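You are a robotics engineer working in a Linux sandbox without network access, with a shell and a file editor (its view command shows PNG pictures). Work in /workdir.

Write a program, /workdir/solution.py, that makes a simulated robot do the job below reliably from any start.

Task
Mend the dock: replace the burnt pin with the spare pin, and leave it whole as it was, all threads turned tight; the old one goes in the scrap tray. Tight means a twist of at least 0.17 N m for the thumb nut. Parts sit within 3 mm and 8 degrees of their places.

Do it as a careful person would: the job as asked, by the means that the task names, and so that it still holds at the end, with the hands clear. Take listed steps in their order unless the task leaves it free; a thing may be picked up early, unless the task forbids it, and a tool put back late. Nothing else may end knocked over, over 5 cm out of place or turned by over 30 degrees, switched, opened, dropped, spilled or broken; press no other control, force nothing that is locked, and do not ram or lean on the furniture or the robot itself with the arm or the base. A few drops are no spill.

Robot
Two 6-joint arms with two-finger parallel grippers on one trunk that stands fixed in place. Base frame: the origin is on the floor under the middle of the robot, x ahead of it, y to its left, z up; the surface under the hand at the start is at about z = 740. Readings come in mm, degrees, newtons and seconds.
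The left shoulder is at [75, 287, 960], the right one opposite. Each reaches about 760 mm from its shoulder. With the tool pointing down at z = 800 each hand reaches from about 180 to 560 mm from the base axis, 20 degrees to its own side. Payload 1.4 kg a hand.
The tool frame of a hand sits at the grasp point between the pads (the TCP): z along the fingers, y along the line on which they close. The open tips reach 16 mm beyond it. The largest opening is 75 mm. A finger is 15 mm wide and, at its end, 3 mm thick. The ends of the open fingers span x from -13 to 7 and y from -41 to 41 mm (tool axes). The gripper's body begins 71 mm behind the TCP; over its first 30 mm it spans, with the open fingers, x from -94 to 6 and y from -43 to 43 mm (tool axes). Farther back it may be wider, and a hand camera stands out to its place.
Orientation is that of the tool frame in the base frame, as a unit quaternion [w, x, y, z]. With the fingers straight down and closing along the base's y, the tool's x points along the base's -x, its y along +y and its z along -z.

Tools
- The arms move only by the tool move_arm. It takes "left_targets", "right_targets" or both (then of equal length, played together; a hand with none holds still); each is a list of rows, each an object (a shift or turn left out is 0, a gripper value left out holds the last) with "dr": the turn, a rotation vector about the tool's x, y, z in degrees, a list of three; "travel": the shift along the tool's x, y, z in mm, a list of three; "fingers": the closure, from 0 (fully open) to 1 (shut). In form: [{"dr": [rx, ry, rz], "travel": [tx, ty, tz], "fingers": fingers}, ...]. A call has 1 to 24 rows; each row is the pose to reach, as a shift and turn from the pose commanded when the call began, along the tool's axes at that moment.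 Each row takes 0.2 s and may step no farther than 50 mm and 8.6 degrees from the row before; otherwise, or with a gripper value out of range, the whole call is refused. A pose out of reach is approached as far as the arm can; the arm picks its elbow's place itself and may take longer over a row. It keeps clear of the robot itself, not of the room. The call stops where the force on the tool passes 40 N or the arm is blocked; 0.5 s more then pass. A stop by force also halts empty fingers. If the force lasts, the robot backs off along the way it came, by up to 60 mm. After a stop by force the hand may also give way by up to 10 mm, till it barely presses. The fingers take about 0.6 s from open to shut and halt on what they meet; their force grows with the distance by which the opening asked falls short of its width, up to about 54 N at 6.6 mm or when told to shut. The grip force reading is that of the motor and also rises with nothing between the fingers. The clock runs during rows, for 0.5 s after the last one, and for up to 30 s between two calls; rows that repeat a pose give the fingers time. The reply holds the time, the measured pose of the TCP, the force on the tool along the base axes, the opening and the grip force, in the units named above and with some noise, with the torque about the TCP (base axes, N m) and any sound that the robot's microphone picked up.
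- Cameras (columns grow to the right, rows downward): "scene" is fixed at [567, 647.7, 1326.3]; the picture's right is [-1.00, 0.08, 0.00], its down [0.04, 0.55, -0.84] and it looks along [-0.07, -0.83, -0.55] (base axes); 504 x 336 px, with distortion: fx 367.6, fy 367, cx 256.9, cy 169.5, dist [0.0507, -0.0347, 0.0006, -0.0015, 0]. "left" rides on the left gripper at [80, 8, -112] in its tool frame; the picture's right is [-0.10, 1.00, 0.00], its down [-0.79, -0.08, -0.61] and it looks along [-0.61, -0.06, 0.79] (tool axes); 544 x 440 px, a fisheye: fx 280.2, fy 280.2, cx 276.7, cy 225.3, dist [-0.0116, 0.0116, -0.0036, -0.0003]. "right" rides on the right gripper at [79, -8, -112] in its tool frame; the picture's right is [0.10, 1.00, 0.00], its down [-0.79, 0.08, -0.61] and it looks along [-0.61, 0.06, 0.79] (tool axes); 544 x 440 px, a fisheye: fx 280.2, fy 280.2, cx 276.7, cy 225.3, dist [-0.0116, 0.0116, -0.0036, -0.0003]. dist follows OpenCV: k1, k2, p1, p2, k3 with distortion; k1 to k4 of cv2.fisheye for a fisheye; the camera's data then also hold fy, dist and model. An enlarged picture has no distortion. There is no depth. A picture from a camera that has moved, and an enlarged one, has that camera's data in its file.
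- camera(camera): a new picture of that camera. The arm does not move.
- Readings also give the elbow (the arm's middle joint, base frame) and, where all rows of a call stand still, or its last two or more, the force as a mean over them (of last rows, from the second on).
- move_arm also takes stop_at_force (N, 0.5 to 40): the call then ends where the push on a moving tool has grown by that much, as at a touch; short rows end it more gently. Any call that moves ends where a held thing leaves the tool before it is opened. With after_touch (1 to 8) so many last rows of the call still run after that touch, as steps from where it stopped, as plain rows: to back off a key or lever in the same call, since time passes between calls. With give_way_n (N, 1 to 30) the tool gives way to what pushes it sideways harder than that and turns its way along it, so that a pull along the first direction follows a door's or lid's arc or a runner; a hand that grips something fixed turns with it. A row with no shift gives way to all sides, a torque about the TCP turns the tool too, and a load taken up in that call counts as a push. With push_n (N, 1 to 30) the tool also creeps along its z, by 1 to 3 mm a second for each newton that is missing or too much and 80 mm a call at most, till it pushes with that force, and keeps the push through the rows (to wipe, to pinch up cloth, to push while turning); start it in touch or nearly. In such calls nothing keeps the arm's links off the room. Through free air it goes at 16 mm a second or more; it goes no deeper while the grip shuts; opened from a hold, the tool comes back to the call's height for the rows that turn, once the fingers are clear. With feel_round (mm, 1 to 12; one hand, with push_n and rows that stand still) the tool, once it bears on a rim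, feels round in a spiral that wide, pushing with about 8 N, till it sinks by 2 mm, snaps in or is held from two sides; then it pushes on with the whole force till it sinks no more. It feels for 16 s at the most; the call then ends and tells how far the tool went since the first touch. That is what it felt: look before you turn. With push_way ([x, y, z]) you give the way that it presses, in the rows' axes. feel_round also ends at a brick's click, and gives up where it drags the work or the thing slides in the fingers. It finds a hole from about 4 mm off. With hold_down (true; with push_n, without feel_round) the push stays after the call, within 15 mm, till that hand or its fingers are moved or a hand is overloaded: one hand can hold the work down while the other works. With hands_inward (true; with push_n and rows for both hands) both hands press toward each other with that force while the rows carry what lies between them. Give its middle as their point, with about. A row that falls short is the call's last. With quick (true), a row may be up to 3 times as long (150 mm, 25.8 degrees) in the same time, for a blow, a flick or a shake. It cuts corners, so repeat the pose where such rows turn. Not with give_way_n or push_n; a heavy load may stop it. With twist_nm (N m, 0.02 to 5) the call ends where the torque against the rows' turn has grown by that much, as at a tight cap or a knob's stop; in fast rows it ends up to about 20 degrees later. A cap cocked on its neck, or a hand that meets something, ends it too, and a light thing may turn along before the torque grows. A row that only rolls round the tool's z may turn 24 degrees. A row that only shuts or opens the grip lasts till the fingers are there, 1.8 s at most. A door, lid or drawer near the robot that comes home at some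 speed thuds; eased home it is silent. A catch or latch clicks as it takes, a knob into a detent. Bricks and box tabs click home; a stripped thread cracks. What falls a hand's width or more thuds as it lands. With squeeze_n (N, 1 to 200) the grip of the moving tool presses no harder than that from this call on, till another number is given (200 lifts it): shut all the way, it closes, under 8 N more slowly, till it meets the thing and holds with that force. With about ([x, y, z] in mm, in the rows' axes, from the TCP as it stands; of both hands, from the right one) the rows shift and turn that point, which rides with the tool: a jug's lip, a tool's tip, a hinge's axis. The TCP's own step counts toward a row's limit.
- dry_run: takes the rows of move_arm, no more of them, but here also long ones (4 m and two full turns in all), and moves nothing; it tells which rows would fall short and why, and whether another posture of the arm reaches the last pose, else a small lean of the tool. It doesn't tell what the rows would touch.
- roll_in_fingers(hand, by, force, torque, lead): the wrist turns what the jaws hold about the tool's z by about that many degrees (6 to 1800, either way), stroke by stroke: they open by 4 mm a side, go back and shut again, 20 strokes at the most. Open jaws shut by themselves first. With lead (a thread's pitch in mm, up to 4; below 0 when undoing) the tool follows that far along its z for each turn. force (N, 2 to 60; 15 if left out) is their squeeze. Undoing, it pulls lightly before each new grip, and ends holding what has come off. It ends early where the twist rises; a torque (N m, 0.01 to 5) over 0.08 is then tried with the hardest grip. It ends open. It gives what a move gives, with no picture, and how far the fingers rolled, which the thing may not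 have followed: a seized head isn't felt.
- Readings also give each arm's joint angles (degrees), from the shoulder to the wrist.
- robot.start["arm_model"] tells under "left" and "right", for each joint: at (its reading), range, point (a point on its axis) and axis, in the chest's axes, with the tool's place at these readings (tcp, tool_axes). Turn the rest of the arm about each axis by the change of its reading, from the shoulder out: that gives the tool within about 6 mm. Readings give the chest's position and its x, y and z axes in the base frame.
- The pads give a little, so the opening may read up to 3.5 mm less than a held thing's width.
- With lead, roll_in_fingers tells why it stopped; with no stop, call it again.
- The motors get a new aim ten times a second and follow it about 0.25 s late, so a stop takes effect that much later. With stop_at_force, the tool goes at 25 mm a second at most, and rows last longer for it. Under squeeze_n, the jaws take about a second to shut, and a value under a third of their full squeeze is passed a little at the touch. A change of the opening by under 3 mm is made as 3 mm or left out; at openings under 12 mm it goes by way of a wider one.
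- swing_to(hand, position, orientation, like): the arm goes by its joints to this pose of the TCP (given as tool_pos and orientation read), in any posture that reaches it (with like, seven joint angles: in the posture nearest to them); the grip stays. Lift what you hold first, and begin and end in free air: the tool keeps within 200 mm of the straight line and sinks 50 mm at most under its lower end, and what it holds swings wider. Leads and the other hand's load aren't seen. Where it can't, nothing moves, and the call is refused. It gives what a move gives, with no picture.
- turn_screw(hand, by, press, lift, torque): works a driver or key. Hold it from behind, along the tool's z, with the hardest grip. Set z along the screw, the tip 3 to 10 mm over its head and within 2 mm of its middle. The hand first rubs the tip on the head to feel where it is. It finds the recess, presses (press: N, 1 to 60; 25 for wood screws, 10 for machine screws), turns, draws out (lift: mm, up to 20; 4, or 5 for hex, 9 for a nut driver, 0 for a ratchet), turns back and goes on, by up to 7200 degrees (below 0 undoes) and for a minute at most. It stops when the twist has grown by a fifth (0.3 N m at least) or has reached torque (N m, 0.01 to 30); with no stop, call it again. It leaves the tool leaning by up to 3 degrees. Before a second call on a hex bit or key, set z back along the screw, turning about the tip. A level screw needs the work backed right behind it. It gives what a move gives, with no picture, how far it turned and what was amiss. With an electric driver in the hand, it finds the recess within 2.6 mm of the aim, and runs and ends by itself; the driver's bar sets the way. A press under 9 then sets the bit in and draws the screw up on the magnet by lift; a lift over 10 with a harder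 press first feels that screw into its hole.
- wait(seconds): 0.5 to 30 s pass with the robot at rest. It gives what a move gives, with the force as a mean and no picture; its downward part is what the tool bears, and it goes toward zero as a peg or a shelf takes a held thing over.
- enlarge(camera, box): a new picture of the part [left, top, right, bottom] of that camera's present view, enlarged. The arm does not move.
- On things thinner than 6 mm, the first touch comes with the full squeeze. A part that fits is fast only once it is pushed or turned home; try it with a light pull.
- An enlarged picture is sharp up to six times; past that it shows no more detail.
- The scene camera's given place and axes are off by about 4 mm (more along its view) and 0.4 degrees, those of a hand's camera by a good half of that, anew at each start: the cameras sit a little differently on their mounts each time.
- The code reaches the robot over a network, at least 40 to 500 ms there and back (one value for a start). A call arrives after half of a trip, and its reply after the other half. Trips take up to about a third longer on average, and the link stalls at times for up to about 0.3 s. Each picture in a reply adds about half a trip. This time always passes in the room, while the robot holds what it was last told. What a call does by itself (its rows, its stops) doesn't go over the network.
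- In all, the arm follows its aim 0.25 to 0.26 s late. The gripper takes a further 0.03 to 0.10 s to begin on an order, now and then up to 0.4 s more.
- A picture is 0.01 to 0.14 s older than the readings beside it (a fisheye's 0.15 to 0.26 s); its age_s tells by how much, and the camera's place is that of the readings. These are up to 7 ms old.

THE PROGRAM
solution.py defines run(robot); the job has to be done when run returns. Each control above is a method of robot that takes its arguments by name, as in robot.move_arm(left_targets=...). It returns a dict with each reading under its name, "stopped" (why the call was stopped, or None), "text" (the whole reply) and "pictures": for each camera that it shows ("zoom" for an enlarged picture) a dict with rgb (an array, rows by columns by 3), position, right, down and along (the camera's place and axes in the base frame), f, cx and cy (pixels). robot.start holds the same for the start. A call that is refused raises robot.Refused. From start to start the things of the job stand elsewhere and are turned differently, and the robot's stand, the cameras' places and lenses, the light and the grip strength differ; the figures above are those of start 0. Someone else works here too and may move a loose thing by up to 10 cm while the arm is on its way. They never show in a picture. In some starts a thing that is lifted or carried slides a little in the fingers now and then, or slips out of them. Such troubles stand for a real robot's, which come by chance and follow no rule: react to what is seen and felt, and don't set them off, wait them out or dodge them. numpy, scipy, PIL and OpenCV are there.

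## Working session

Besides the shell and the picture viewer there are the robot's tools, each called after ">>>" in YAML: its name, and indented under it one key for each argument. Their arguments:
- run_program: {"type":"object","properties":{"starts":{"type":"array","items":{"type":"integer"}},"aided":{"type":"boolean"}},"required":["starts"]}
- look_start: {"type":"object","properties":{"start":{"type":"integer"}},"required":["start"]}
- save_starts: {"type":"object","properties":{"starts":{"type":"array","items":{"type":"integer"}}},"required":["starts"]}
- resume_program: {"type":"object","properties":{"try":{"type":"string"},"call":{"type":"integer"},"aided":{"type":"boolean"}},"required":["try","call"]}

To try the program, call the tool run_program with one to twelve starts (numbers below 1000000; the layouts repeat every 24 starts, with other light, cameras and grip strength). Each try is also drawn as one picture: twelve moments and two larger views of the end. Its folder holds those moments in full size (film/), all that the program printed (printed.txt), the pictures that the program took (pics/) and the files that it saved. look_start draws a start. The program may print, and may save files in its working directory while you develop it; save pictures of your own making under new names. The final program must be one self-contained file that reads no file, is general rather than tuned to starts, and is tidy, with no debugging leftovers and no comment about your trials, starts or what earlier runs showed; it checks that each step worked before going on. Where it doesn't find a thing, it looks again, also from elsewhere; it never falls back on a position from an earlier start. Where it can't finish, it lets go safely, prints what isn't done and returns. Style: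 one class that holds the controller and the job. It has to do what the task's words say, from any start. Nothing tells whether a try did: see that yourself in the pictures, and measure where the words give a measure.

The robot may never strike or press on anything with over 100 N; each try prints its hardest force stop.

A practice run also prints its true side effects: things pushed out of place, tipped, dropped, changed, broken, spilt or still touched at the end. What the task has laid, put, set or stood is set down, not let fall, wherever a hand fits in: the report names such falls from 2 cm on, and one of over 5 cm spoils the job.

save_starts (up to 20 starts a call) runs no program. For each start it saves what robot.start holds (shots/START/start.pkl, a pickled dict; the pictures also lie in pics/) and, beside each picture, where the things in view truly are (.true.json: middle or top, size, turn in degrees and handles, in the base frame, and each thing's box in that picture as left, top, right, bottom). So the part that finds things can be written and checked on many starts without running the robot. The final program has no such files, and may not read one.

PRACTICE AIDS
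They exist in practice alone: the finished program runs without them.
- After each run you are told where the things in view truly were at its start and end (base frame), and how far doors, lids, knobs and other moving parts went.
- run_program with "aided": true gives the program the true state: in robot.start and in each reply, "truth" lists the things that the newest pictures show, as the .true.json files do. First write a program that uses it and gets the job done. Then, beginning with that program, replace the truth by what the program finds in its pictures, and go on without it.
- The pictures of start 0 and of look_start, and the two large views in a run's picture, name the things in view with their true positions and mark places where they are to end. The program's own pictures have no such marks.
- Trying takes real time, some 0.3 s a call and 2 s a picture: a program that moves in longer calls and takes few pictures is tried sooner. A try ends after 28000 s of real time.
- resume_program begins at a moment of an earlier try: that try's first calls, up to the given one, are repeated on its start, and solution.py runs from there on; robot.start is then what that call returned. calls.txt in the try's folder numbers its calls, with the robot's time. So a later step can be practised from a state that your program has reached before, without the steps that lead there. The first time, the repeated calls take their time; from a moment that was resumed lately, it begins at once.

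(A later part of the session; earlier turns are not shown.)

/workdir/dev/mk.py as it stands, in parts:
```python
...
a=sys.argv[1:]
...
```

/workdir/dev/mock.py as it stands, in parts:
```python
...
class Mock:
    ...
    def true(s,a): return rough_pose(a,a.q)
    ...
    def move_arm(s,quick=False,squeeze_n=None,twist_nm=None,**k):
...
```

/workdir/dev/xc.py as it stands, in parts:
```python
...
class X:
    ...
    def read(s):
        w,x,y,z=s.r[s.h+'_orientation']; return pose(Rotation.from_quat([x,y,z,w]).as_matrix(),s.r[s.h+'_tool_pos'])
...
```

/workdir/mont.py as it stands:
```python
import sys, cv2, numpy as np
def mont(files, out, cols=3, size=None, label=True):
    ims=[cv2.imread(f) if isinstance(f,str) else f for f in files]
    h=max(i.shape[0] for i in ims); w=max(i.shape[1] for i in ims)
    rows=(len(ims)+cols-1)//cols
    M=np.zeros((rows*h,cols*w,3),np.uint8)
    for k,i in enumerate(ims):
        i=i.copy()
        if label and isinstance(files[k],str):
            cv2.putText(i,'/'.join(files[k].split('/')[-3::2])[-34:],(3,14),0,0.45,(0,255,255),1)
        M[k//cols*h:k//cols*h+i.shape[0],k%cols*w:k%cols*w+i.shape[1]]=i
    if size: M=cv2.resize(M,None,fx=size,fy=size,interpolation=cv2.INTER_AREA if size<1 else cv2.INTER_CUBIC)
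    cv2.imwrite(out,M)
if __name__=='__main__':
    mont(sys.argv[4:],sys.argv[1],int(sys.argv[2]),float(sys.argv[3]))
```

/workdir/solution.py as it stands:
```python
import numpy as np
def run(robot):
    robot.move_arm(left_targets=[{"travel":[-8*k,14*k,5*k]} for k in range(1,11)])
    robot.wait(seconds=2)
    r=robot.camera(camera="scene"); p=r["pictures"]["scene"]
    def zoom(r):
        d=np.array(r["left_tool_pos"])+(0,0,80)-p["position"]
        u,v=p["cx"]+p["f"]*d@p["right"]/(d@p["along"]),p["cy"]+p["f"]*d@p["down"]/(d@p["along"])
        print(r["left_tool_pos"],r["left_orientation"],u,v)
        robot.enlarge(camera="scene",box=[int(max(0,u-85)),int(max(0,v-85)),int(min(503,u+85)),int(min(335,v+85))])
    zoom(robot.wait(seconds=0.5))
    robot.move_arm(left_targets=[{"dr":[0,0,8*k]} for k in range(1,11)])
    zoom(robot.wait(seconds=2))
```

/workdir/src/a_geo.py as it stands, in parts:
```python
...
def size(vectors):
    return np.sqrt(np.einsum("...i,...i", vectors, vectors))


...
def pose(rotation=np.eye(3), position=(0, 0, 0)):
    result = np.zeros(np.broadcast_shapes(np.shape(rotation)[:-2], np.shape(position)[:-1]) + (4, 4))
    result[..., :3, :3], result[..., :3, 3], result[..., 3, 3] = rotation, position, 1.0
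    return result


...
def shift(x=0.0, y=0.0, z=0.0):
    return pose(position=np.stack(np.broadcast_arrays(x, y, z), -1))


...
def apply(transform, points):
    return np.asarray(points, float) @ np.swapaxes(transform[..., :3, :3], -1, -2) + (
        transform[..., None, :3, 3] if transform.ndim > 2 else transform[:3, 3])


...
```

```bash
cd /workdir/dev; cat mk.py dbg.py; cat mock.py; cat ed.py nv.py
```

```text
"""mk.py plain | mk.py debug [verbose] [last step] [run folder, step] [extra.py]"""
import sys,pickle,base64,zlib,ast,os
a=sys.argv[1:]
s=''.join(open(f'/workdir/src/{f}.py').read() for f in ('a_geo','b_arm','c_things','d_job'))
if a[0]=='debug':
    d=open('/workdir/dev/dbg.py').read()+f'\nVERBOSE, LAST = {a[1] if a[1:] else 1}, {a[2] if a[2:] else 99}\n'
    if a[3:] and a[3]!='-':
        st=pickle.load(open(f'/workdir/runs/{a[3]}/state_{int(a[4]):02d}.pkl','rb'))
        f=f'/workdir/runs/{a[3]}/start.pkl'
        if not os.path.exists(f): f=sorted(x for x in (f'/workdir/runs/{r}/start.pkl' for r in os.listdir('/workdir/runs') if r.split('_')[1]==a[3].split('_')[1]) if os.path.exists(x))[-1]
        st['start']=pickle.load(open(f,'rb'))
        d=d.replace('RESUME = None','RESUME = '+repr(base64.b64encode(zlib.compress(pickle.dumps(st)))))
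        print('resume at call',st['n'])
    s+=d
    if a[5:]: s+=open('/workdir/dev/'+a[5]).read()
ast.parse(s); open(os.environ.get('OUT','/workdir/solution.py'),'w').write(s); print(len(s.split('\n')),'lines')


# ================================================================ development wrapper
import pickle, time, traceback, base64, zlib
np.set_printoptions(precision=1, suppress=True, linewidth=220)
RESUME = None
LOG = []


class Counting:
    def __init__(s, robot, n=0):
        s.robot, s.n, s.start, s.Refused, s.truth = robot, n, robot.start, robot.Refused, {}
        s.note(robot.start)

    def note(s, r):
        for t in r.get('truth') or []:
            s.truth.setdefault(t['name'], [])
            s.truth[t['name']] = [u for u in r['truth'] if u['name'] == t['name']]

    def __getattr__(s, name):
        def call(**k):
            s.n += 1
            r = getattr(s.robot, name)(**k)
            s.note(r)
            if name == 'move_arm' and (r['stopped'] or 'out of reach' in r['text'] or 'ound' in r['text'] or 'hear' in r['text']):
                print('   !!', r['stopped'], '|', ' '.join(l for l in r['text'].split('\n') if not l.startswith(('left_', 'right_', 'chest', 'clock')))[:300])
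            return r
        return call


_match = globals().get('_match', match)
def match(pictures, shape, guess, covariance, others, riders=()):
    f = _match(pictures, shape, guess, covariance, others, riders)
    LOG.append((shape, f, guess))
    return f


def fs(f):
    return '%.2f/%d' % (f.share, f.count)


class Debug(DockMender):
    verbose = 1
    attempts = {}
    def say(s, *a):
        print('%4d %5.0f %4.0f %s' % (s.robot.n, s.reading['clock'], time.time() - s.t0, s.arm.name[0]), *a)

    def rel(s, p):
        return twist_of(inv(s.dock) @ p) if s.dock is not None else twist_of(p)

    def hl(s, t):
        return 'p%s h%.0f l%.0f' % (s.rel(t)[:3], bearing(t[:3, 1]) - 90, np.degrees(np.arcsin(np.cross(t[:3, 1], UP) @ t[:3, 2])))

    def force(s):
        return 'F%s T%s w%.1f' % (np.array(s.reading[s.arm.name + '_wrist_force']), s.reading[s.arm.name + '_ft_torque'], s.width())

    def state(s):
        return dict(arms=[dict(vars(a)) for a in s.arms], arm=s.arms.index(s.arm) if False else [a is s.arm for a in s.arms].index(True), dock=s.dock, hold=s.hold,
                    held=[t is s.held for t in s.things], things=[{k: v for k, v in vars(t).items() if k not in ('shape', 'grasps', 'tilts', 'seat', 'entry')} for t in s.things],
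                    grasp=int(bool(s.held) and s.grasp is not s.held.grasps[0]), clear=np.packbits(s.clear), n=s.robot.n, step=s.step)

    def restore(s, d):
        for a, v in zip(s.arms, d['arms']): vars(a).update(v)
        for t, v, h in zip(s.things, d['things'], d['held']):
            vars(t).update(v)
            if h: s.held, s.grasp = t, t.grasps[d.get('grasp', 0)]
        s.arm, s.dock, s.hold, s.step = s.arms[d['arm']], d['dock'], d['hold'], d['step']
        s.clear = np.unpackbits(d['clear'])[:s.clear.size].reshape(s.clear.shape) > 0

    def snap(s, *a):
        super().snap(*a)
        s.shots.append(dict(s.state(), reading={k: v for k, v in s.reading.items() if k not in ('pictures', 'truth')}))

    def travel(s, goal, width=None):
        s.say('travel', s.hl(goal), 'q', joints_for(s.arm, goal)[0].round().astype(int))
        super().travel(goal, width)

    def take_bearings(s, wary):
        before = s.tool(); r = super().take_bearings(wary); f = LOG[-1][1]
        d = offset(s.tool(), before)
        if s.verbose > 1 or not r or size(d[:3]) > 2.5 or f.share < .7:
            s.say('  dock', len(s.pictures), fs(f), 'ok' if r else 'REFUSED', d, '' if r else twist_of(inv(LOG[-1][2]) @ f.pose))
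        return r

    def measure_load(s):
        before = s.hold; n = len(LOG); super().measure_load()
        s.say('  load', [fs(f) for _, f, _ in LOG[n:]], offset(s.hold, before), 'at', s.rel(s.tool() @ s.hold))

    def measure(s, thing, guess, *a, **k):
        r = super().measure(thing, guess, *a, **k)
        s.say('  measure', thing.name, fs(LOG[-1][1]), '%s by %s' % (s.rel(r.pose), offset(r.pose, guess)[:3]))
        return r

    def ranked(s, thing, *a):
        r = super().ranked(thing, *a)
        s.say('  ranked', thing.name, len(a[0]), [(round(float(c), 2), s.rel(p).round().astype(int).tolist()) for c, p in r[:2]])
        return r

    def feel(s):
        z = s.tool()[2, 3]; super().feel(); s.say('  feel %.1f' % (s.tool()[2, 3] - z), s.reading['stopped'], s.force())

    def calibrate(s):
        n = len(LOG); r = super().calibrate()
        s.say('calibrate', r, [fs(f) for _, f, _ in LOG[n:]], 'mount', twist_of(s.arm.mount), 'state', s.arm.state[:9], 'dock', None if s.dock is None else twist_of(s.dock))
        return r

    def way_round(s, p):
        r = super().way_round(p); s.say('  way', r); return r

    def plan(s, thing, places):
        t = time.time(); m = super().plan(thing, places)
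        s.say('plan', thing.name, m.arm.name, 'final' if m.final else 'DETOUR', 'cost %.1f w%d' % (m.cost, m.grasp.width), '' if s.held else 'from ' + s.hl(thing.pose @ m.grip), 'to', s.hl(m.goal @ m.grip), 'tilt %.0f' % tilt_of(m.goal), '%.1fs' % (time.time() - t))
        return m

    def steer(s, goal, *a):
        m = super().steer(goal, *a); s.trace.append(m)
        if s.verbose > 1: s.say('    steer', s.rel(goal)[:3], 'miss', m, 'lead', s.arm.lead, s.force())
        return m

    def lower(s, goal, *a):
        s.trace = []; r = super().lower(goal, *a)
        s.say('  lower', 'ok' if r else 'BLOCKED', len(s.trace), 'z', np.array([m[2] for m in s.trace]), 'miss', s.trace[-1], 'lead', s.arm.lead[:3], s.force())
        return r

    def press(s, goal, *a):
        s.trace = []; r = super().press(goal, *a)
        s.say('  press -> %.1f' % r, 'z', np.array([m[2] for m in s.trace]), 'miss', s.trace[-1], s.force())
        return r

    def wring(s, *a):
        s.say('  wring from', s.hl(s.tool()), s.force()); r = super().wring(*a); s.say('  wring', r, s.hl(s.tool()), s.force()); return r

    def lose(s, thing, where):
        s.say('  LOSE', thing.name, s.rel(where), s.force()); super().lose(thing, where)

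    def rise(s, h):
        z = s.tool()[2, 3]; r = super().rise(h)
        if s.held or not r: s.say('  rise %.0f -> %.0f' % (h, s.tool()[2, 3] - z), r, s.force())
        return r

    def strokes_for(s, nut):
        r = super().strokes_for(nut); s.say('strokes', r[0].name, r[1], r[2][[0, -1]]); return r

    def follow(s, path, width=None, first=False, **k):
        r = super().follow(path, width, first, **k)
        if first and s.verbose > 1: s.say('    stroke', len(path), s.hl(s.tool()), s.force())
        return r

    def insert(s, thing, goal):
        r = super().insert(thing, goal); s.say('  insert', r, s.rel(s.tool() @ s.hold)); return r

    def fingers(s, width, *a):
        if s.verbose > 1 and width: s.say('    before opening', s.hl(s.tool()), s.force())
        super().fingers(width, *a)
        if s.verbose > 1 and not width: s.say('    shut', s.hl(s.tool()), s.force())

    def steps(s):
        for i, (name, f, *a) in enumerate(super().steps()):
            def g(*a, i=i, name=name, f=f):
                s.step = i
                k = s.attempts[i] = s.attempts.get(i, -1) + 1
                pickle.dump(s.state(), open('state_%02d.pkl' % (i + 100 * k), 'wb'))
                s.say('=====', i, name, k or '')
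                try:
                    return f(*a)
                finally:
                    pickle.dump(s.shots, open('looks.pkl', 'wb'))
            if s.step <= i <= s.last_step:
                yield name, g, *a


def debug(robot, verbose=1, last_step=99):
    saved = pickle.loads(zlib.decompress(base64.b64decode(RESUME))) if RESUME else None
    proxy = Counting(robot, saved['n'] if saved else 0)
    if saved: proxy.start = saved['start']
    m = Debug(proxy); m.t0, m.shots, m.step, m.trace, m.verbose, m.last_step = time.time(), [], 0, [], verbose, last_step
    if saved:
        m.restore(saved); m.reading = proxy.wait(seconds=0.5)
    else:
        pickle.dump({k: ({c: {a: b for a, b in p.items() if a != 'rgb'} for c, p in v.items()} if k == 'pictures' else v) for k, v in robot.start.items()}, open('start.pkl', 'wb'))
    return m


def run(robot):
    m = debug(robot, VERBOSE, LAST)
    m.work()
    m.say('END')
"""Kinematic stand-in for the robot: no physics, only enough to exercise the program."""
import sys,os,pickle,subprocess
os.environ['OUT']=f'/tmp/sol_{os.getpid()}.py'; os.environ['OMP_NUM_THREADS']='1'; os.environ['OPENBLAS_NUM_THREADS']='1'
subprocess.run(['python3','/workdir/dev/mk.py','debug',os.environ.get('V','1')],stdout=subprocess.DEVNULL)
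exec(compile(open(os.environ['OUT']).read(),os.environ['OUT'],'exec'))
os.makedirs('/tmp/mock',exist_ok=True); os.chdir('/tmp/mock')
RGB=np.array([(80,112,97),(185,190,185),(170,105,45),(40,42,42),(150,38,35),(135,115,50),(48,80,140),(45,47,47)],float)
class Mock:
    class Refused(Exception): pass
    def __init__(s,dock,spare,seed=0,mirror=1,yaw=0):
        s.rng=np.random.default_rng(seed); S=pickle.load(open('/workdir/shots/0/start.pkl','rb')); s.S=S; s.clock=0.
        s.arms={h:arm_of(h,S) for h in ('right','left')}
        for a in s.arms.values():
            a.state[:9]=s.rng.normal(0,[.5,.5,.5,3,3,3,8,8,3]); a.q=a.home*1.; a.w=75.; a.held=None; a.mount=a.mount@twist(s.rng.normal(0,[2,2,2,.2,.2,.2])); a.read=a.command
        s.w=DockMender(Record(start=S)); s.w.set_dock(shift(*dock,TABLE)@spin(yaw)); s.w.spare.pose=shift(*spare,TABLE); s.w.tray.pose=shift(dock[0]+60,dock[1]+300*mirror,TABLE)
        for n in s.w.nuts: n.h=0.
        s.start={**S,**s.reply()}; s.hook=lambda s,a:None; s.worst=99
    def true(s,a): return rough_pose(a,a.q)
    def reply(s,text=''):
        r=dict(clock=s.clock,stopped=None,text=text)
        for h,a in s.arms.items():
            q=np.zeros(7); q[JOINTS]=a.q
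            r.update({h+'_tool_pos':a.read[:3,3].round(1).tolist(),h+'_orientation':np.roll(Rotation.from_matrix(a.read[:3,:3]).as_quat(),1).round(3).tolist(),h+'_joint angles':q.tolist(),h+'_width':a.w,h+'_wrist_force':[0,0,0.],h+'_ft_torque':[0,0,getattr(a,'tq',0.)]})
        return r
    def wait(s,seconds): s.clock+=seconds; return s.reply()
    def floor(s,t,P):
        L=inv(s.w.dock)@P; low=apply(P,t.shape.points)[:,2].min()
        if abs(L[0,3])<55 and abs(L[1,3])<100 and t.seat is not None:
            seat=t.seat if t.shape is not NUT else shift(0,np.sign(L[1,3])*72,76)
            return TABLE+(seat[2,3] if size((L-seat)[:2,3])<1.3 else t.seat[2,3]+t.entry)-low
        return TABLE+(4 if size((P-s.w.tray.pose)[:2,3])<50 else 0)-low
    def move_arm(s,quick=False,squeeze_n=None,twist_nm=None,**k):
        (key,rows),=k.items(); a=s.arms[key.split('_')[0]]; assert 1<=len(rows)<=24; base=a.command; prev=base; s.clock+=.5; a.tq=0.
        for r in rows:
            c=base@twist(r['travel']+r['dr']); d=twist_of(inv(prev)@c); prev=c; s.clock+=.2
            if size(d[:3])>(150 if quick else 50) or size(d[3:])>(25.8 if quick else 8.6): raise s.Refused('step %s'%d)
        for r in rows:
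            a.command=base@twist(r['travel']+r['dr']); old=s.true(a); goal=shift(z=-2)@a.command
            a.q,miss=solve(a,goal,a.q,a.range)
            if miss>1: a.read=a.command=links(a,a.q)[0]; return s.reply('out of reach %s'%a.q)
            t=a.held
            if t is not None and t.shape is NUT and t.h is not None:
                T=s.true(a); t.h+=wrap(bearing(T[:3,1])-bearing(old[:3,1]))/360
                a.tq=max(-3.6*t.h,0)
                if twist_nm and a.tq>twist_nm: a.read=a.command=links(a,a.q)[0]; return {**s.reply(),'stopped':'twist'}
                t.h=float(min(t.h,6)); t.pose=shift(*t.pose[:2,3],TABLE+70+max(t.h,0)); up=(T@a.hold-t.pose)[2,3]
                if up>3 and t.h>=5.9: t.h=None
                elif up>3: a.q=solve(a,shift(z=3-up)@goal,a.q,a.range)[0]
            if t is not None and not(t.shape is NUT and t.h is not None):
                up=s.floor(t,s.true(a)@a.hold)
                if up>0: a.q=solve(a,shift(z=up)@goal,a.q,a.range)[0]
                t.pose=s.true(a)@a.hold
            a.read=links(a,a.q)[0]
            if 'fingers' in r:
                w=75*(1-r['fingers'])
                if t is not None and w>t.width:
                    a.held=None
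                    if t.shape is NUT and abs((inv(s.w.dock)@t.pose)[2,3]-76)<1.5 and t.h is None: t.h=6.
                elif t is None and w<a.w:
                    for t in s.w.things[:-1]:
                        P=apply(inv(s.true(a))@t.pose,t.sites[:,:3,3])-PAD
                        if w<t.width<a.w and size(P).min()<9 and size(P).min()<9:
                            if t.round and not(t.shape is NUT and t.h is not None): t.pose=shift(*(-P[0,1]*s.true(a)[:3,1]))@t.pose
                            a.held=t; a.hold=inv(s.true(a))@t.pose; break
                a.w=w if a.held is None else a.held.width-.4
            g=s.w.clearance(gripper(round(a.w)),s.true(a)[None],5,a.held)[0]
            if g<0: print('MOCK collision %.1f'%g,s.true(a)[:3,3])
            s.hook(s,a)
        return s.reply()
    def render(s,a,rays,shape):
        into=inv(s.true(a)@a.mount); bodies=[(gripper(round(a.w,1)),inv(a.mount))]+[(sh,into@p) for sh,p in s.w.bodies()]
        depth,col=cast(bodies,rays); rgb=RGB[col]; P=apply(inv(into@s.w.bridge.pose),rays*depth[:,None])
        for y in (0,-23,72,-72): rgb[(col==ORANGE)&(np.hypot(P[:,0],P[:,1]-y)<4)]=20
        return np.clip(cv2.GaussianBlur(rgb.reshape(*shape,3),(0,0),.7)+s.rng.normal(0,2,(*shape,3)),0,255).astype(np.uint8)
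    def camera(s,camera):
        s.a=s.arms[camera]; d=dict(s.S['pictures'][camera]); s.p=picture_of(d); v,u=grid(np.arange(440.),np.arange(544.))
        d['rgb']=s.render(s.a,rays_of(s.p,np.c_[u,v]),(440,544)); return dict(pictures={camera:d})
    def enlarge(s,camera,box):
        c=rays_of(s.p,np.array([[(box[0]+box[2])/2,(box[1]+box[3])/2]]))[0]; R=turn(np.degrees(np.cross(UP,c)*np.arccos(c[2])/size(np.cross(UP,c)))); N=300
        f=280*N/max(box[2]-box[0],box[3]-box[1]); v,u=grid(np.arange(N*1.),np.arange(N*1.)); A=s.p.axes@R
        return dict(pictures=dict(zoom=dict(rgb=s.render(s.a,unit(np.c_[(u-N/2)/f,(v-N/2)/f,1+0*u])@R.T,(N,N)),right=A[:,0],down=A[:,1],along=A[:,2],f=f,cx=N/2,cy=N/2)))
    def report(s):
        for t in s.w.things: print('  TRUE',t.name,twist_of(inv(s.w.dock)@t.pose),getattr(t,'h',''))
if __name__=='__main__':
    a=[float(x) for x in sys.argv[1:]]
    r=Mock(a[:2],a[2:4],0,*a[4:]); run(r); r.report()
class Ed:
    def __init__(s,f): s.f='/workdir/src/'+f+'.py'; s.s=open(s.f).read()
    def rep(s,a,b):
        assert s.s.count(a)==1,(s.s.count(a),a); s.s=s.s.replace(a,b); return s
    def between(s,a,b,new):
        assert s.s.count(a)==1,(s.s.count(a),a); i=s.s.index(a); j=s.s.index(b,i+len(a)); s.s=s.s[:i]+new+s.s[j:]; return s
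    def method(s,name,new):
        """replaces a method (or function) up to the next one"""
        import re
        m=re.search(r'^( *)def '+name+r'\(',s.s,re.M); ind=m.group(1)
        n=re.search(r'^(?:'+ind+r'(?:def |# ---|@)|\S)',s.s[m.end():].split('\n',1)[1],re.M)
        j=m.end()+len(s.s[m.end():].split('\n',1)[0])+1+n.start() if n else len(s.s)
        s.s=s.s[:m.start()]+(new.strip('\n')+('\n\n' if ind and s.s[j:j+1]==' ' else '\n\n\n') if new.strip() else '')+s.s[j:]; return s
    def save(s): open(s.f,'w').write(s.s)
import pickle,sys,json,glob,time
for f in ('a_geo','b_arm','c_things'): exec(open(f'/workdir/src/{f}.py').read())
np.set_printoptions(precision=2,suppress=True,linewidth=170)
sys.path.insert(0,'/workdir')
from mont import mont
def looks(path):
    out=[]
    for s in pickle.load(open(path,'rb')):
        if s.get('cam')=='scene': continue
        if 'box' in s: out[-1].append(picture_of(s,out[-1][0]))
        else: out.append([picture_of(s)])
        out[-1][-1].data=s
    return out
def read_pose(r,h):
    w,x,y,z=r[h+'_orientation']; return pose(Rotation.from_quat([x,y,z,w]).as_matrix(),r[h+'_tool_pos'])
def bgr(p,k=1,gain=.8): return cv2.resize(np.clip(255*(p.rgb[...,::-1]/255)**gain,0,255).astype(np.uint8),None,fx=k,fy=k,interpolation=cv2.INTER_CUBIC)
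def classes(p):
    pal=np.array([(60,140,60),(220,220,220),(0,140,255),(70,40,40),(0,0,220),(0,230,230)],float)
    w=p.colours**2; return np.clip(np.einsum('chw,ck->hwk',w,pal)/(w.sum(0)+.1)[...,None],0,255).astype(np.uint8)
def drawfit(p,bodies,others=(),k=1):
    im=bgr(p,k)
    for i,b in enumerate(bodies):
        e=edges_of(p,*b,[*bodies[:i],*bodies[i+1:],*others])
        if not len(e.points): continue
        o,s,_=edge_offsets(e,b[1],3); at=project(p,apply(b[1],e.points))
        for a,oo,ss in zip(at,o,s):
            cv2.circle(im,tuple(np.rint((a+.5)*k-.5).astype(int)),1,(0,255,0) if ss>.3 and abs(oo)<1.3 else (0,255,255) if ss>.3 else (255,0,255),-1)
    return im
def load_run(name):
    """(mender, looks): each look is restored by at(i)"""
    g={}; src=''.join(open(f'/workdir/src/{f}.py').read() for f in ('d_job',))+open('/workdir/dev/dbg.py').read()
    exec(src,globals()); np.set_printoptions(precision=2,suppress=True,linewidth=200)
    from PIL import Image
    d=f'/workdir/runs/{name}'; import os
    f=d+'/start.pkl'
    if not os.path.exists(f): f=sorted(glob.glob('/workdir/runs/*_'+name.split('_')[1]+'/start.pkl'))[-1]
    S=pickle.load(open(f,'rb')); m=Debug(Record(start=S,n=0)); m.t0=time.time(); m.step=0; m.shots=[]; L=pickle.load(open(d+'/looks.pkl','rb'))
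    calls=[int(l.split()[0]) for l in open(d+'/calls.txt') if l.split()[-1] in ('camera','enlarge')]
    fl=sorted((f for f in glob.glob(d+'/pics/*.png') if not os.path.basename(f).startswith('000')),key=lambda f:int(os.path.basename(f).split('_')[0]))
    files=dict(zip(calls[::-1],fl[::-1]))
    def pic(n,whole=None):
        fs=[files[n]] if n in files else []
        if not fs or ('zoom' in fs[0])!=(whole is not None): return None
        j=json.load(open(fs[0][:-3]+'json')); j['rgb']=np.array(Image.open(fs[0]).convert('RGB')); return picture_of(j,whole)
    def at(n):
        l=[l for l in L if l['n']<=n][-1]; m.held=None; m.restore(l); m.reading=l['reading']; m.pictures=[pic(l['n'])]
        while (p:=pic(l['n']+len(m.pictures),m.pictures[0])) is not None: m.pictures.append(p)
        return l
    return m,L,at
```

```bash
cd /workdir/dev; export OMP_NUM_THREADS=1
python3 - <<'E'
s=open('mock.py').read()
s=s.replace("def move_arm(s,quick=False,squeeze_n=None,twist_nm=None,**k):","def move_arm(s,quick=False,squeeze_n=None,twist_nm=None,push_n=None,feel_round=None,push_way=None,stop_at_force=None,**k):")
s=s.replace("if t is not None and w>t.width:","if t is not None and w>a.gw:")
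s=s.replace("""                    for t in s.w.things[:-1]:
                        P=apply(inv(s.true(a))@t.pose,t.sites[:,:3,3])-PAD
                        if w<t.width<a.w and size(P).min()<9 and size(P).min()<9:
                            if t.round and not(t.shape is NUT and t.h is not None): t.pose=shift(*(-P[0,1]*s.true(a)[:3,1]))@t.pose
                            a.held=t;""","""                    for t,g in [(t,g) for t in s.w.things[:-1] for g in t.grasps]:
                        Q=inv(s.true(a))@t.pose@g.sites; P=Q[:,:3,3]-PAD
                        if w<g.width<a.w and ((size(P)<9)&(abs(Q[:,1,1])>.9)).any():
                            if t.round and not(t.shape is NUT and t.h is not None): t.pose=shift(*(-P[0,1]*s.true(a)[:3,1]))@t.pose
                            a.gw=g.width; a.held=t;""")
s=s.replace("a.held.width-.4","a.gw-.4")
open('mock.py','w').write(s)
E
time python3 mock.py 500 -150 530 -340 > /tmp/mock1.txt 2>&1; grep -v "measure\|travel\|load\|dock " /tmp/mock1.txt | tail -90
```

```text
  14    27    6 l   ranked spare pin 20 [(0.79, [-3, 7, 13, -2, 0, 14]), (0.46, [77, 246, 10, -8, 91, 11])]
  19    31   10 l   way 1
  19    31   10 l   ranked scrap tray 9 [(0.89, [66, 302, -2, 1, 0, -2]), (0.75, [64, 305, -3, 1, 1, 5])]
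  20    31   11 l   ranked spare pin 20 [(0.85, [30, -190, 0, -2, -1, -23]), (0.5, [2, 0, 19, 0, -1, 8])]
  26    41   15 r   way 1
  30    44   17 r   way 1
  30    44   17 r ===== 1 take off thumb nut 1 
  30    44   18 r strokes right 11 [-100.4  119.6]
  38    53   21 r   lower ok 4 z [2.  0.2 0.1 0. ] miss [-0. -0.  0.  0.  0.  0.] lead [-0. -0.  2.] F[0. 0. 0.] T[0, 0, 0.0] w38.0
  64   118   26 r plan thumb nut right final cost 0.8 w24 from p[ -3.1 -73.8 108.6] h31 l15 to p[-107.6   60.1   32.5] h31 l15 tilt 0 0.9s
  72   126   28 r   lower ok 4 z [0. 0. 0. 0.] miss [ 0.  -0.1  0.  -0.  -0.1  0.1] lead [ 0. -0.  2.] F[0. 0. 0.] T[0, 0, 0.0] w42.0
  74   129   29 r   rise 30 -> 36 True F[0. 0. 0.] T[0, 0, 0] w23.6
  82   137   30 r   press -> -0.1 z [-0.  -0.  -3.9] miss [-0.1 -0.  -3.9  0.  -0.   0. ] F[0. 0. 0.] T[0, 0, 0.0] w23.6
  87   142   32 r ===== 2 take off thumb nut 2 
  87   142   33 r strokes right 11 [-83. 137.]
  95   151   35 r   lower ok 4 z [-0.   0.1 -0.1  0.1] miss [ 0.  -0.   0.1  0.   0.  -0. ] lead [0. 0. 2.] F[0. 0. 0.] T[0, 0, 0.0] w38.0
 121   216   40 r plan thumb nut right final cost 0.9 w24 from p[ -3.4  71.2 108.4] h16 l15 to p[-108.6    1.9   32.5] h1 l15 tilt 0 0.9s
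 129   224   42 r   lower ok 4 z [ 0.1 -0.  -0.  -0. ] miss [-0.   0.  -0.   0.   0.1  0. ] lead [0. 0. 2.] F[0. 0. 0.] T[0, 0, 0.0] w42.0
 131   227   42 r   rise 30 -> 36 True F[0. 0. 0.] T[0, 0, 0] w23.6
 140   238   45 r   press -> 0.0 z [ 0. -0. -4. -4.] miss [ 0.  -0.  -4.   0.1  0.  -0.1] F[0. 0. 0.] T[0, 0, 0.0] w23.6
 145   243   47 r ===== 3 take off the ring 
 145   243   48 r plan ring right final cost 1.6 w7 from p[-45.   21.9  88.5] h61 l15 to p[-148.3  223.8   24.5] h61 l15 tilt 0 1.2s
 153   251   51 r   lower ok 4 z [ 0.  -0.1  0.   0. ] miss [-0.   0.   0.   0.1 -0.1 -0.1] lead [-0.  0.  2.] F[0. 0. 0.] T[0, 0, 0.0] w26.0
 155   254   51 r   rise 42 -> 48 True F[0. 0. 0.] T[0, 0, 0.0] w7.1
 164   264   53 r   press -> 0.0 z [-0. -0. -4. -4.] miss [ 0.1 -0.1 -4.  -0.   0.   0.1] F[0. 0. 0.] T[0, 0, 0.0] w7.1
 169   269   54 r ===== 4 take off the bridge 
 169   269   55 r plan bridge right final cost 2.9 w48 from p[-0.  -2.3 72.6] h-269 l7 to p[-184.9   20.3   18.6] h-269 l7 tilt 0 1.1s
 177   278   57 r   lower ok 4 z [-0.1  0.   0.   0. ] miss [ 0.  0.  0. -0. -0.  0.] lead [-0.  0.  2.] F[0. 0. 0.] T[0, 0, 0.0] w68.0
 179   282   57 r   rise 52 -> 58 True F[0. 0. 0.] T[0, 0, 0.0] w47.6
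 187   291   59 r   press -> -0.0 z [-0. -0. -4.] miss [-0.  0. -4.  0. -0.  0.] F[0. 0. 0.] T[0, 0, 0.0] w47.6
MOCK collision -1.0 [ 315.1 -129.8  755.7]
 192   296   60 r ===== 5 put the burnt pin in the scrap tray 
 192   296   62 r plan burnt pin left final cost 3.1 w14 from p[-1.8  6.6 58.3] h-74 l38 to p[ 53.6 301.9  40.3] h-14 l38 tilt 0 1.6s
 201   312   63 l   lower ok 4 z [2.  0.2 0.1 0.1] miss [-0.   0.1  0.1 -0.1  0.   0.1] lead [-0.   0.   1.9] F[0. 0. 0.] T[0, 0, 0.0] w28.0
 203   315   63 l   rise 40 -> 46 True F[0. 0. 0.] T[0, 0, 0.0] w13.6
 211   326   65 l   press -> 0.4 z [-0.  -0.  -4.4] miss [-0.1 -0.  -4.4 -0.   0.   0. ] F[0. 0. 0.] T[0, 0, 0.0] w13.6
 216   331   66 l ===== 6 fit the spare pin 
 216   331   67 l plan spare pin right final cost 1.6 w14 from p[  26.1 -188.    37.4] h-23 l15 to p[ 0.  -3.4 59.1] h-269 l14 tilt 0 1.0s
 225   346   68 r   lower ok 4 z [-0.1  0.   0.   0. ] miss [ 0.   0.   0.  -0.1  0.  -0.1] lead [-0.  0.  2.] F[0. 0. 0.] T[0, 0, 0.0] w28.0
 227   349   68 r   rise 22 -> 28 True F[0. 0. 0.] T[0, 0, 0.0] w13.6
 235   357   70 r   lower ok 4 z [0. 0. 0. 0.] miss [-0.  -0.   0.  -0.   0.1 -0. ] lead [-0. -0.  2.] F[0. 0. 0.] T[0, 0, 0.0] w13.6
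 244   364   72 r   press -> -0.1 z [-0.  -0.  -0.  -2.3 -3.9] miss [ 0.   0.  -3.9 -0.  -0.  -0.1] F[0. 0. 0.] T[0, 0, 0.0] w13.6
 244   364   72 r   insert True [-0.   0.  21.9  0.   0.  90.1]
 249   368   74 r ===== 7 fit the bridge 
 249   368   74 r plan bridge right final cost 1.7 w48 from p[-184.8   20.4   18.7] h-269 l7 to p[-0.  -2.3 72.6] h-269 l7 tilt 0 0.6s
 257   378   76 r   lower ok 4 z [-0.  0.  0.  0.] miss [ 0. -0.  0. -0. -0. -0.] lead [-0. -0.  2.] F[0. 0. 0.] T[0, 0, 0.0] w68.0
 259   381   76 r   rise 22 -> 28 True F[0. 0. 0.] T[0, 0, 0.0] w47.6
 267   390   77 r   lower ok 4 z [ 0.   0.  -0.1  0. ] miss [-0.  0.  0.  0.  0.  0.] lead [-0.  0.  2.] F[0. 0. 0.] T[0, 0, 0.0] w47.6
 279   399   79 r   press -> 0.2 z [-0.  -0.  -0.  -0.  -0.  -0.7 -4.2] miss [ 0.  -0.  -4.2  0.  -0.  -0. ] F[0. 0. 0.] T[0, 0, 0.0] w47.6
 279   399   79 r   insert True [-0.   0.  54.2 -0.   0.   0. ]
 284   404   80 r ===== 8 fit the ring 
 284   404   82 r plan ring right final cost 0.1 w7 from p[-148.4  223.7   24.6] h61 l15 to p[-45.1  21.9  88.5] h61 l15 tilt 0 1.1s
 292   413   83 r   lower ok 4 z [ 0. -0. -0. -0.] miss [-0.  -0.  -0.  -0.1  0.  -0. ] lead [-0. -0.  2.] F[0. 0. 0.] T[0, 0, 0.0] w26.0
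 294   415   83 r   rise 22 -> 28 True F[0. 0. 0.] T[0, 0, 0.0] w7.1
 302   424   86 r   lower ok 4 z [-0. -0. -0. -0.] miss [ 0.  0. -0.  0.  0. -0.] lead [-0.  0.  2.] F[0. 0. 0.] T[0, 0, 0.0] w7.1
 312   431   88 r   press -> -0.1 z [ 0.  -0.  -0.  -0.4 -3.9] miss [-0.1 -0.  -3.9  0.1 -0.   0. ] F[0. 0. 0.] T[0, 0, 0.0] w7.1
 312   431   88 r   insert True [ 0.1 -0.  63.9 -0.1  0.  -0. ]
 317   435   90 r ===== 9 put on and tighten thumb nut 1 
 317   435   91 r plan thumb nut right final cost 0.0 w24 from p[-107.7   60.1   32.6] h31 l15 to p[ -3.1 -73.8 108.5] h31 l15 tilt 0 1.0s
 325   443   93 r   lower ok 4 z [-0. -0. -0. -0.] miss [-0.1  0.  -0.  -0.   0.  -0. ] lead [-0. -0.  2.] F[0. 0. 0.] T[0, 0, 0.0] w42.0
 327   446   94 r   rise 22 -> 28 True F[0. 0. 0.] T[0, 0, 0.0] w23.6
 335   454   96 r   lower ok 4 z [ 0. -0.  0.  0.] miss [-0.   0.   0.   0.   0.1  0. ] lead [-0. -0.  2.] F[0. 0. 0.] T[0, 0, 0.0] w23.6
 342   458   98 r   press -> -0.1 z [ 0.  -2.4 -3.9] miss [ 0.   0.  -3.9  0.   0.1  0. ] F[0. 0. 0.] T[0, 0, 0.0] w23.6
 342   458   98 r   insert True [  0.  -72.   75.9  -0.   -0.1  -0. ]
 347   463  100 r strokes right 11 [-100.1  119.9]
 355   471  102 r   lower ok 4 z [-0.   0.1 -0.  -0. ] miss [ 0.  -0.  -0.   0.1  0.   0. ] lead [ 0. -0.  2.] F[0. 0. 0.] T[0, 0, 0.0] w38.0
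   !! twist | 
 376   536  104 r   wring from p[ -2.4 -70.7 103.4] h-28 l11 F[0. 0. 0.] T[0, 0, np.float64(0.23336971357751826)] w23.6
 378   539  104 r   wring True p[ -2.3 -70.4 103.4] h-36 l11 F[0. 0. 0.] T[0, 0, np.float64(0.31336782334251667)] w23.6
 383   544  106 r ===== 10 put on and tighten thumb nut 2 
 383   544  107 r plan thumb nut right final cost 0.3 w24 from p[-108.7    1.8   32.5] h1 l15 to p[ -3.4  71.1 108.5] h16 l15 tilt 0 0.8s
 391   553  109 r   lower ok 4 z [-0. -0. -0. -0.] miss [ 0.  0. -0.  0. -0. -0.] lead [0.1 0.1 2. ] F[0. 0. 0.] T[0, 0, 0.0] w42.0
 393   555  109 r   rise 22 -> 28 True F[0. 0. 0.] T[0, 0, 0.0] w23.6
 401   564  111 r   lower ok 4 z [ 0.   0.  -0.1  0. ] miss [ 0.1 -0.1  0.   0.  -0.  -0. ] lead [0.2 0.  2. ] F[0. 0. 0.] T[0, 0, 0.0] w23.6
 408   569  113 r   press -> -0.1 z [-0.  -2.4 -3.9] miss [ 0.  -0.  -3.9 -0.   0.   0. ] F[0. 0. 0.] T[0, 0, 0.0] w23.6
 408   569  113 r   insert True [-0.  72.  75.9  0.  -0.  -0. ]
 413   574  115 r strokes right 11 [-82.9 137.1]
 421   582  117 r   lower ok 4 z [-0.  -0.   0.1 -0. ] miss [-0.  -0.  -0.  -0.1 -0.   0. ] lead [ 0.1 -0.   2. ] F[0. 0. 0.] T[0, 0, 0.0] w38.0
   !! twist | 
 442   648  119 r   wring from p[ -2.9  71.5 103.4] h15 l11 F[0. 0. 0.] T[0, 0, np.float64(0.28651584494122634)] w23.6
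 443   649  119 r   wring True p[ -2.7  71.6 103.5] h11 l11 F[0. 0. 0.] T[0, 0, np.float64(0.3264207185418092)] w23.6
 450   660  121 r END
  TRUE thumb nut [  0.1 -72.   70.    0.    0.    0. ] -0.08704661759514361
  TRUE thumb nut [-0.  72.1 70.   0.   0.   0. ] -0.09067242181717049
  TRUE ring [ 0.1 -0.  64.1 -0.   0.1  0. ] 
  TRUE bridge [ 0.1  0.  54.   0.   0.1 -0. ] 
  TRUE burnt pin [ 60.7 299.2   4.    0.1   0.   60. ] 
  TRUE blue pin [  0. -23.  22.   0.   0.   0.] 
  TRUE spare pin [  0.   -0.1  22.    0.   -0.1 113.2] 
  TRUE scrap tray [ 60. 300.   0.   0.   0.   0.] 
real	2m2.689s
user	1m59.507s
sys	0m1.880s
```

```bash
cd /workdir/dev; python3 mk.py debug 1 99 016_start27 103
```

```text
resume at call 157
1783 lines
```

>>> resume_program:
  try: "016_start27"
  call: 157

```text
start 27: the program ran to its end; ended at 1288 s after 415 calls; force stops 0; side effects: none; picture: runs/019_start27/film.png
truly, at the start (base frame, mm): spare pin middle [627.0, -136.0, 762.0], turned 33.0 degrees; insulating bridge middle [500.0, -150.0, 799.0], turned -90.0 degrees; dock ring middle [500.0, -150.0, 814.0], turned -90.0 degrees; thumb nut middle [500.0, -78.0, 823.0], turned -90.0 degrees; thumb nut middle [500.0, -222.0, 823.0], turned -90.0 degrees; dock scrap top [560.0, 150.0, 744.0], turned -90.0 degrees; spares board middle [540.0, -350.0, 750.0], turned -90.0 degrees; scrap tray middle [560.0, 150.0, 757.0], turned -90.0 degrees
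truly, at the end (base frame, mm): blue pin middle [500.0, -173.0, 784.0], turned -90.0 degrees; spare pin middle [500.0, -150.0, 784.0], turned 100.0 degrees; insulating bridge middle [500.0, -151.0, 799.0], turned -90.0 degrees; dock ring middle [500.0, -151.0, 814.0], turned -90.0 degrees; thumb nut middle [500.0, -78.0, 823.0], turned -45.0 degrees; thumb nut middle [500.0, -222.0, 823.0], turned -3.0 degrees; burnt pin middle [567.0, 151.0, 766.0], turned -31.0 degrees; dock scrap top [564.0, 149.0, 744.0], turned -90.0 degrees; spares board middle [540.0, -350.0, 750.0], turned -90.0 degrees; scrap tray middle [564.0, 149.0, 757.0], turned -90.0 degrees
1112  915 r   measure thumb nut 0.79/140 [  0.1 -72.   70.3   0.1   0.   29.9] by [ 0.  -0.2 -0.4]
 497  1112  915 r ===== 10 put on and tighten thumb nut 2 
 497  1112  917 r plan thumb nut right final cost 0.1 w24 from p[-114.3   86.8   33.4] h46 l15 to p[ -3.   70.2 108.5] h30 l15 tilt 0 2.0s
 497  1112  917 r travel p[-114.3   86.8   67.4] h46 l15 q [37 35 99 32 90 -9]
 501  1121  927 r   measure thumb nut 0.66/151 [-111.9   89.1    1.3    0.1    0.2    1. ] by [-0.1 -0.3  0.4]
 505  1130  932 r   lower ok 4 z [-1.3 -0.9  0.1 -0.3] miss [ 0.3 -1.1 -0.3  0.  -0.1 -0.2] lead [ 0.3  0.4 -2.6] F[-0.6 -0.5  0.2] T[-0.02, 0.06, 0.0] w42.3
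 507  1134  937 r   rise 22 -> 20 True F[ 0.8 -0.6 -0.7] T[0.04, 0.01, -0.05] w23.8
 507  1134  937 r travel p[ -3.   70.2 138.5] h30 l15 q [28 50 56 60 91 -3]
 511  1140  948 r   load ['0.87/141'] [ 0.1 -0.  -0.1  0.1  0.  -0.1] at [ -2.1  75.8 109.4   0.3  -0.1 -14.2]
 515  1148  958 r   lower ok 4 z [ 1.5 -0.7 -2.6  1.9] miss [-0.1  0.3  1.9  0.4 -0.   0.3] lead [ 1.4 -0.9 -2.3] F[-2.  -1.5 -1. ] T[-0.02, 0.01, 0.01] w23.8
 518  1150  964 r   load ['0.86/127'] [-0.   0.   0.1 -0.1  0.   0. ] at [  0.6  71.4  84.5  -0.2   0.1 -15.2]
 522  1158  973 r   press -> -0.3 z [-2.7 -2.8 -3.7] miss [-0.2 -0.4 -3.7 -0.4  0.3  0.2] F[-0.1  0.7  3.7] T[-0.05, 0.08, 0.02] w23.8
 522  1158  973 r   insert True [  0.4  72.6  75.7   0.4  -0.3 -15.2]
 527  1164  982 r   measure thumb nut 0.78/159 [  0.1  72.4  76.2  -0.    0.2 -14.7] by [-0.4 -0.2  0.5]
 527  1164  983 r strokes right 11 [-72.8 127.2]
 527  1164  983 r travel p[  1.9  70.1 139.6] h-233 l11 q [ 29  59  38  85  81 -99]
 535  1180  997 r   lower ok 4 z [ 4.1 -0.3 -3.1 -0.6] miss [ 0.2 -0.5 -0.6 -0.3 -0.   0.1] lead [0.6 1.2 0.3] F[ 0.2 -0.6 -0.7] T[0.01, 0.02, 0.03] w37.8
   !! stopped in row 20 (right hand): the torque grew by the amount asked; the commanded pose is now the measured one | right joints allow a turn about the tool's z of: [80.0, -160.0] stopped in row 20 (right hand): the torque grew by the amount asked; the commanded pose is now the measured one
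 558  1258 1074 r   wring from p[ -1.7  71.6 103.7] h-14 l12 F[0.8 1.2 1. ] T[-0.25, 0.08, 0.0] w23.4
 565  1271 1090 r   wring True p[ -1.6  73.6 103.5] h-39 l12 F[ 0.9 -0.2  1.3] T[-0.16, 0.18, 0.33] w23.4
 570  1277 1101 r   measure thumb nut 0.85/95 [  0.1  72.1  70.3  -0.1  -0.  -14.5] by [ 0.  -0.3 -0.2]
 571  1282 1103 r travel p[-213.3 -259.8  250. ] h-25 l10 q [-24  -3 105  69  92   0]
 572  1288 1106 r END
```

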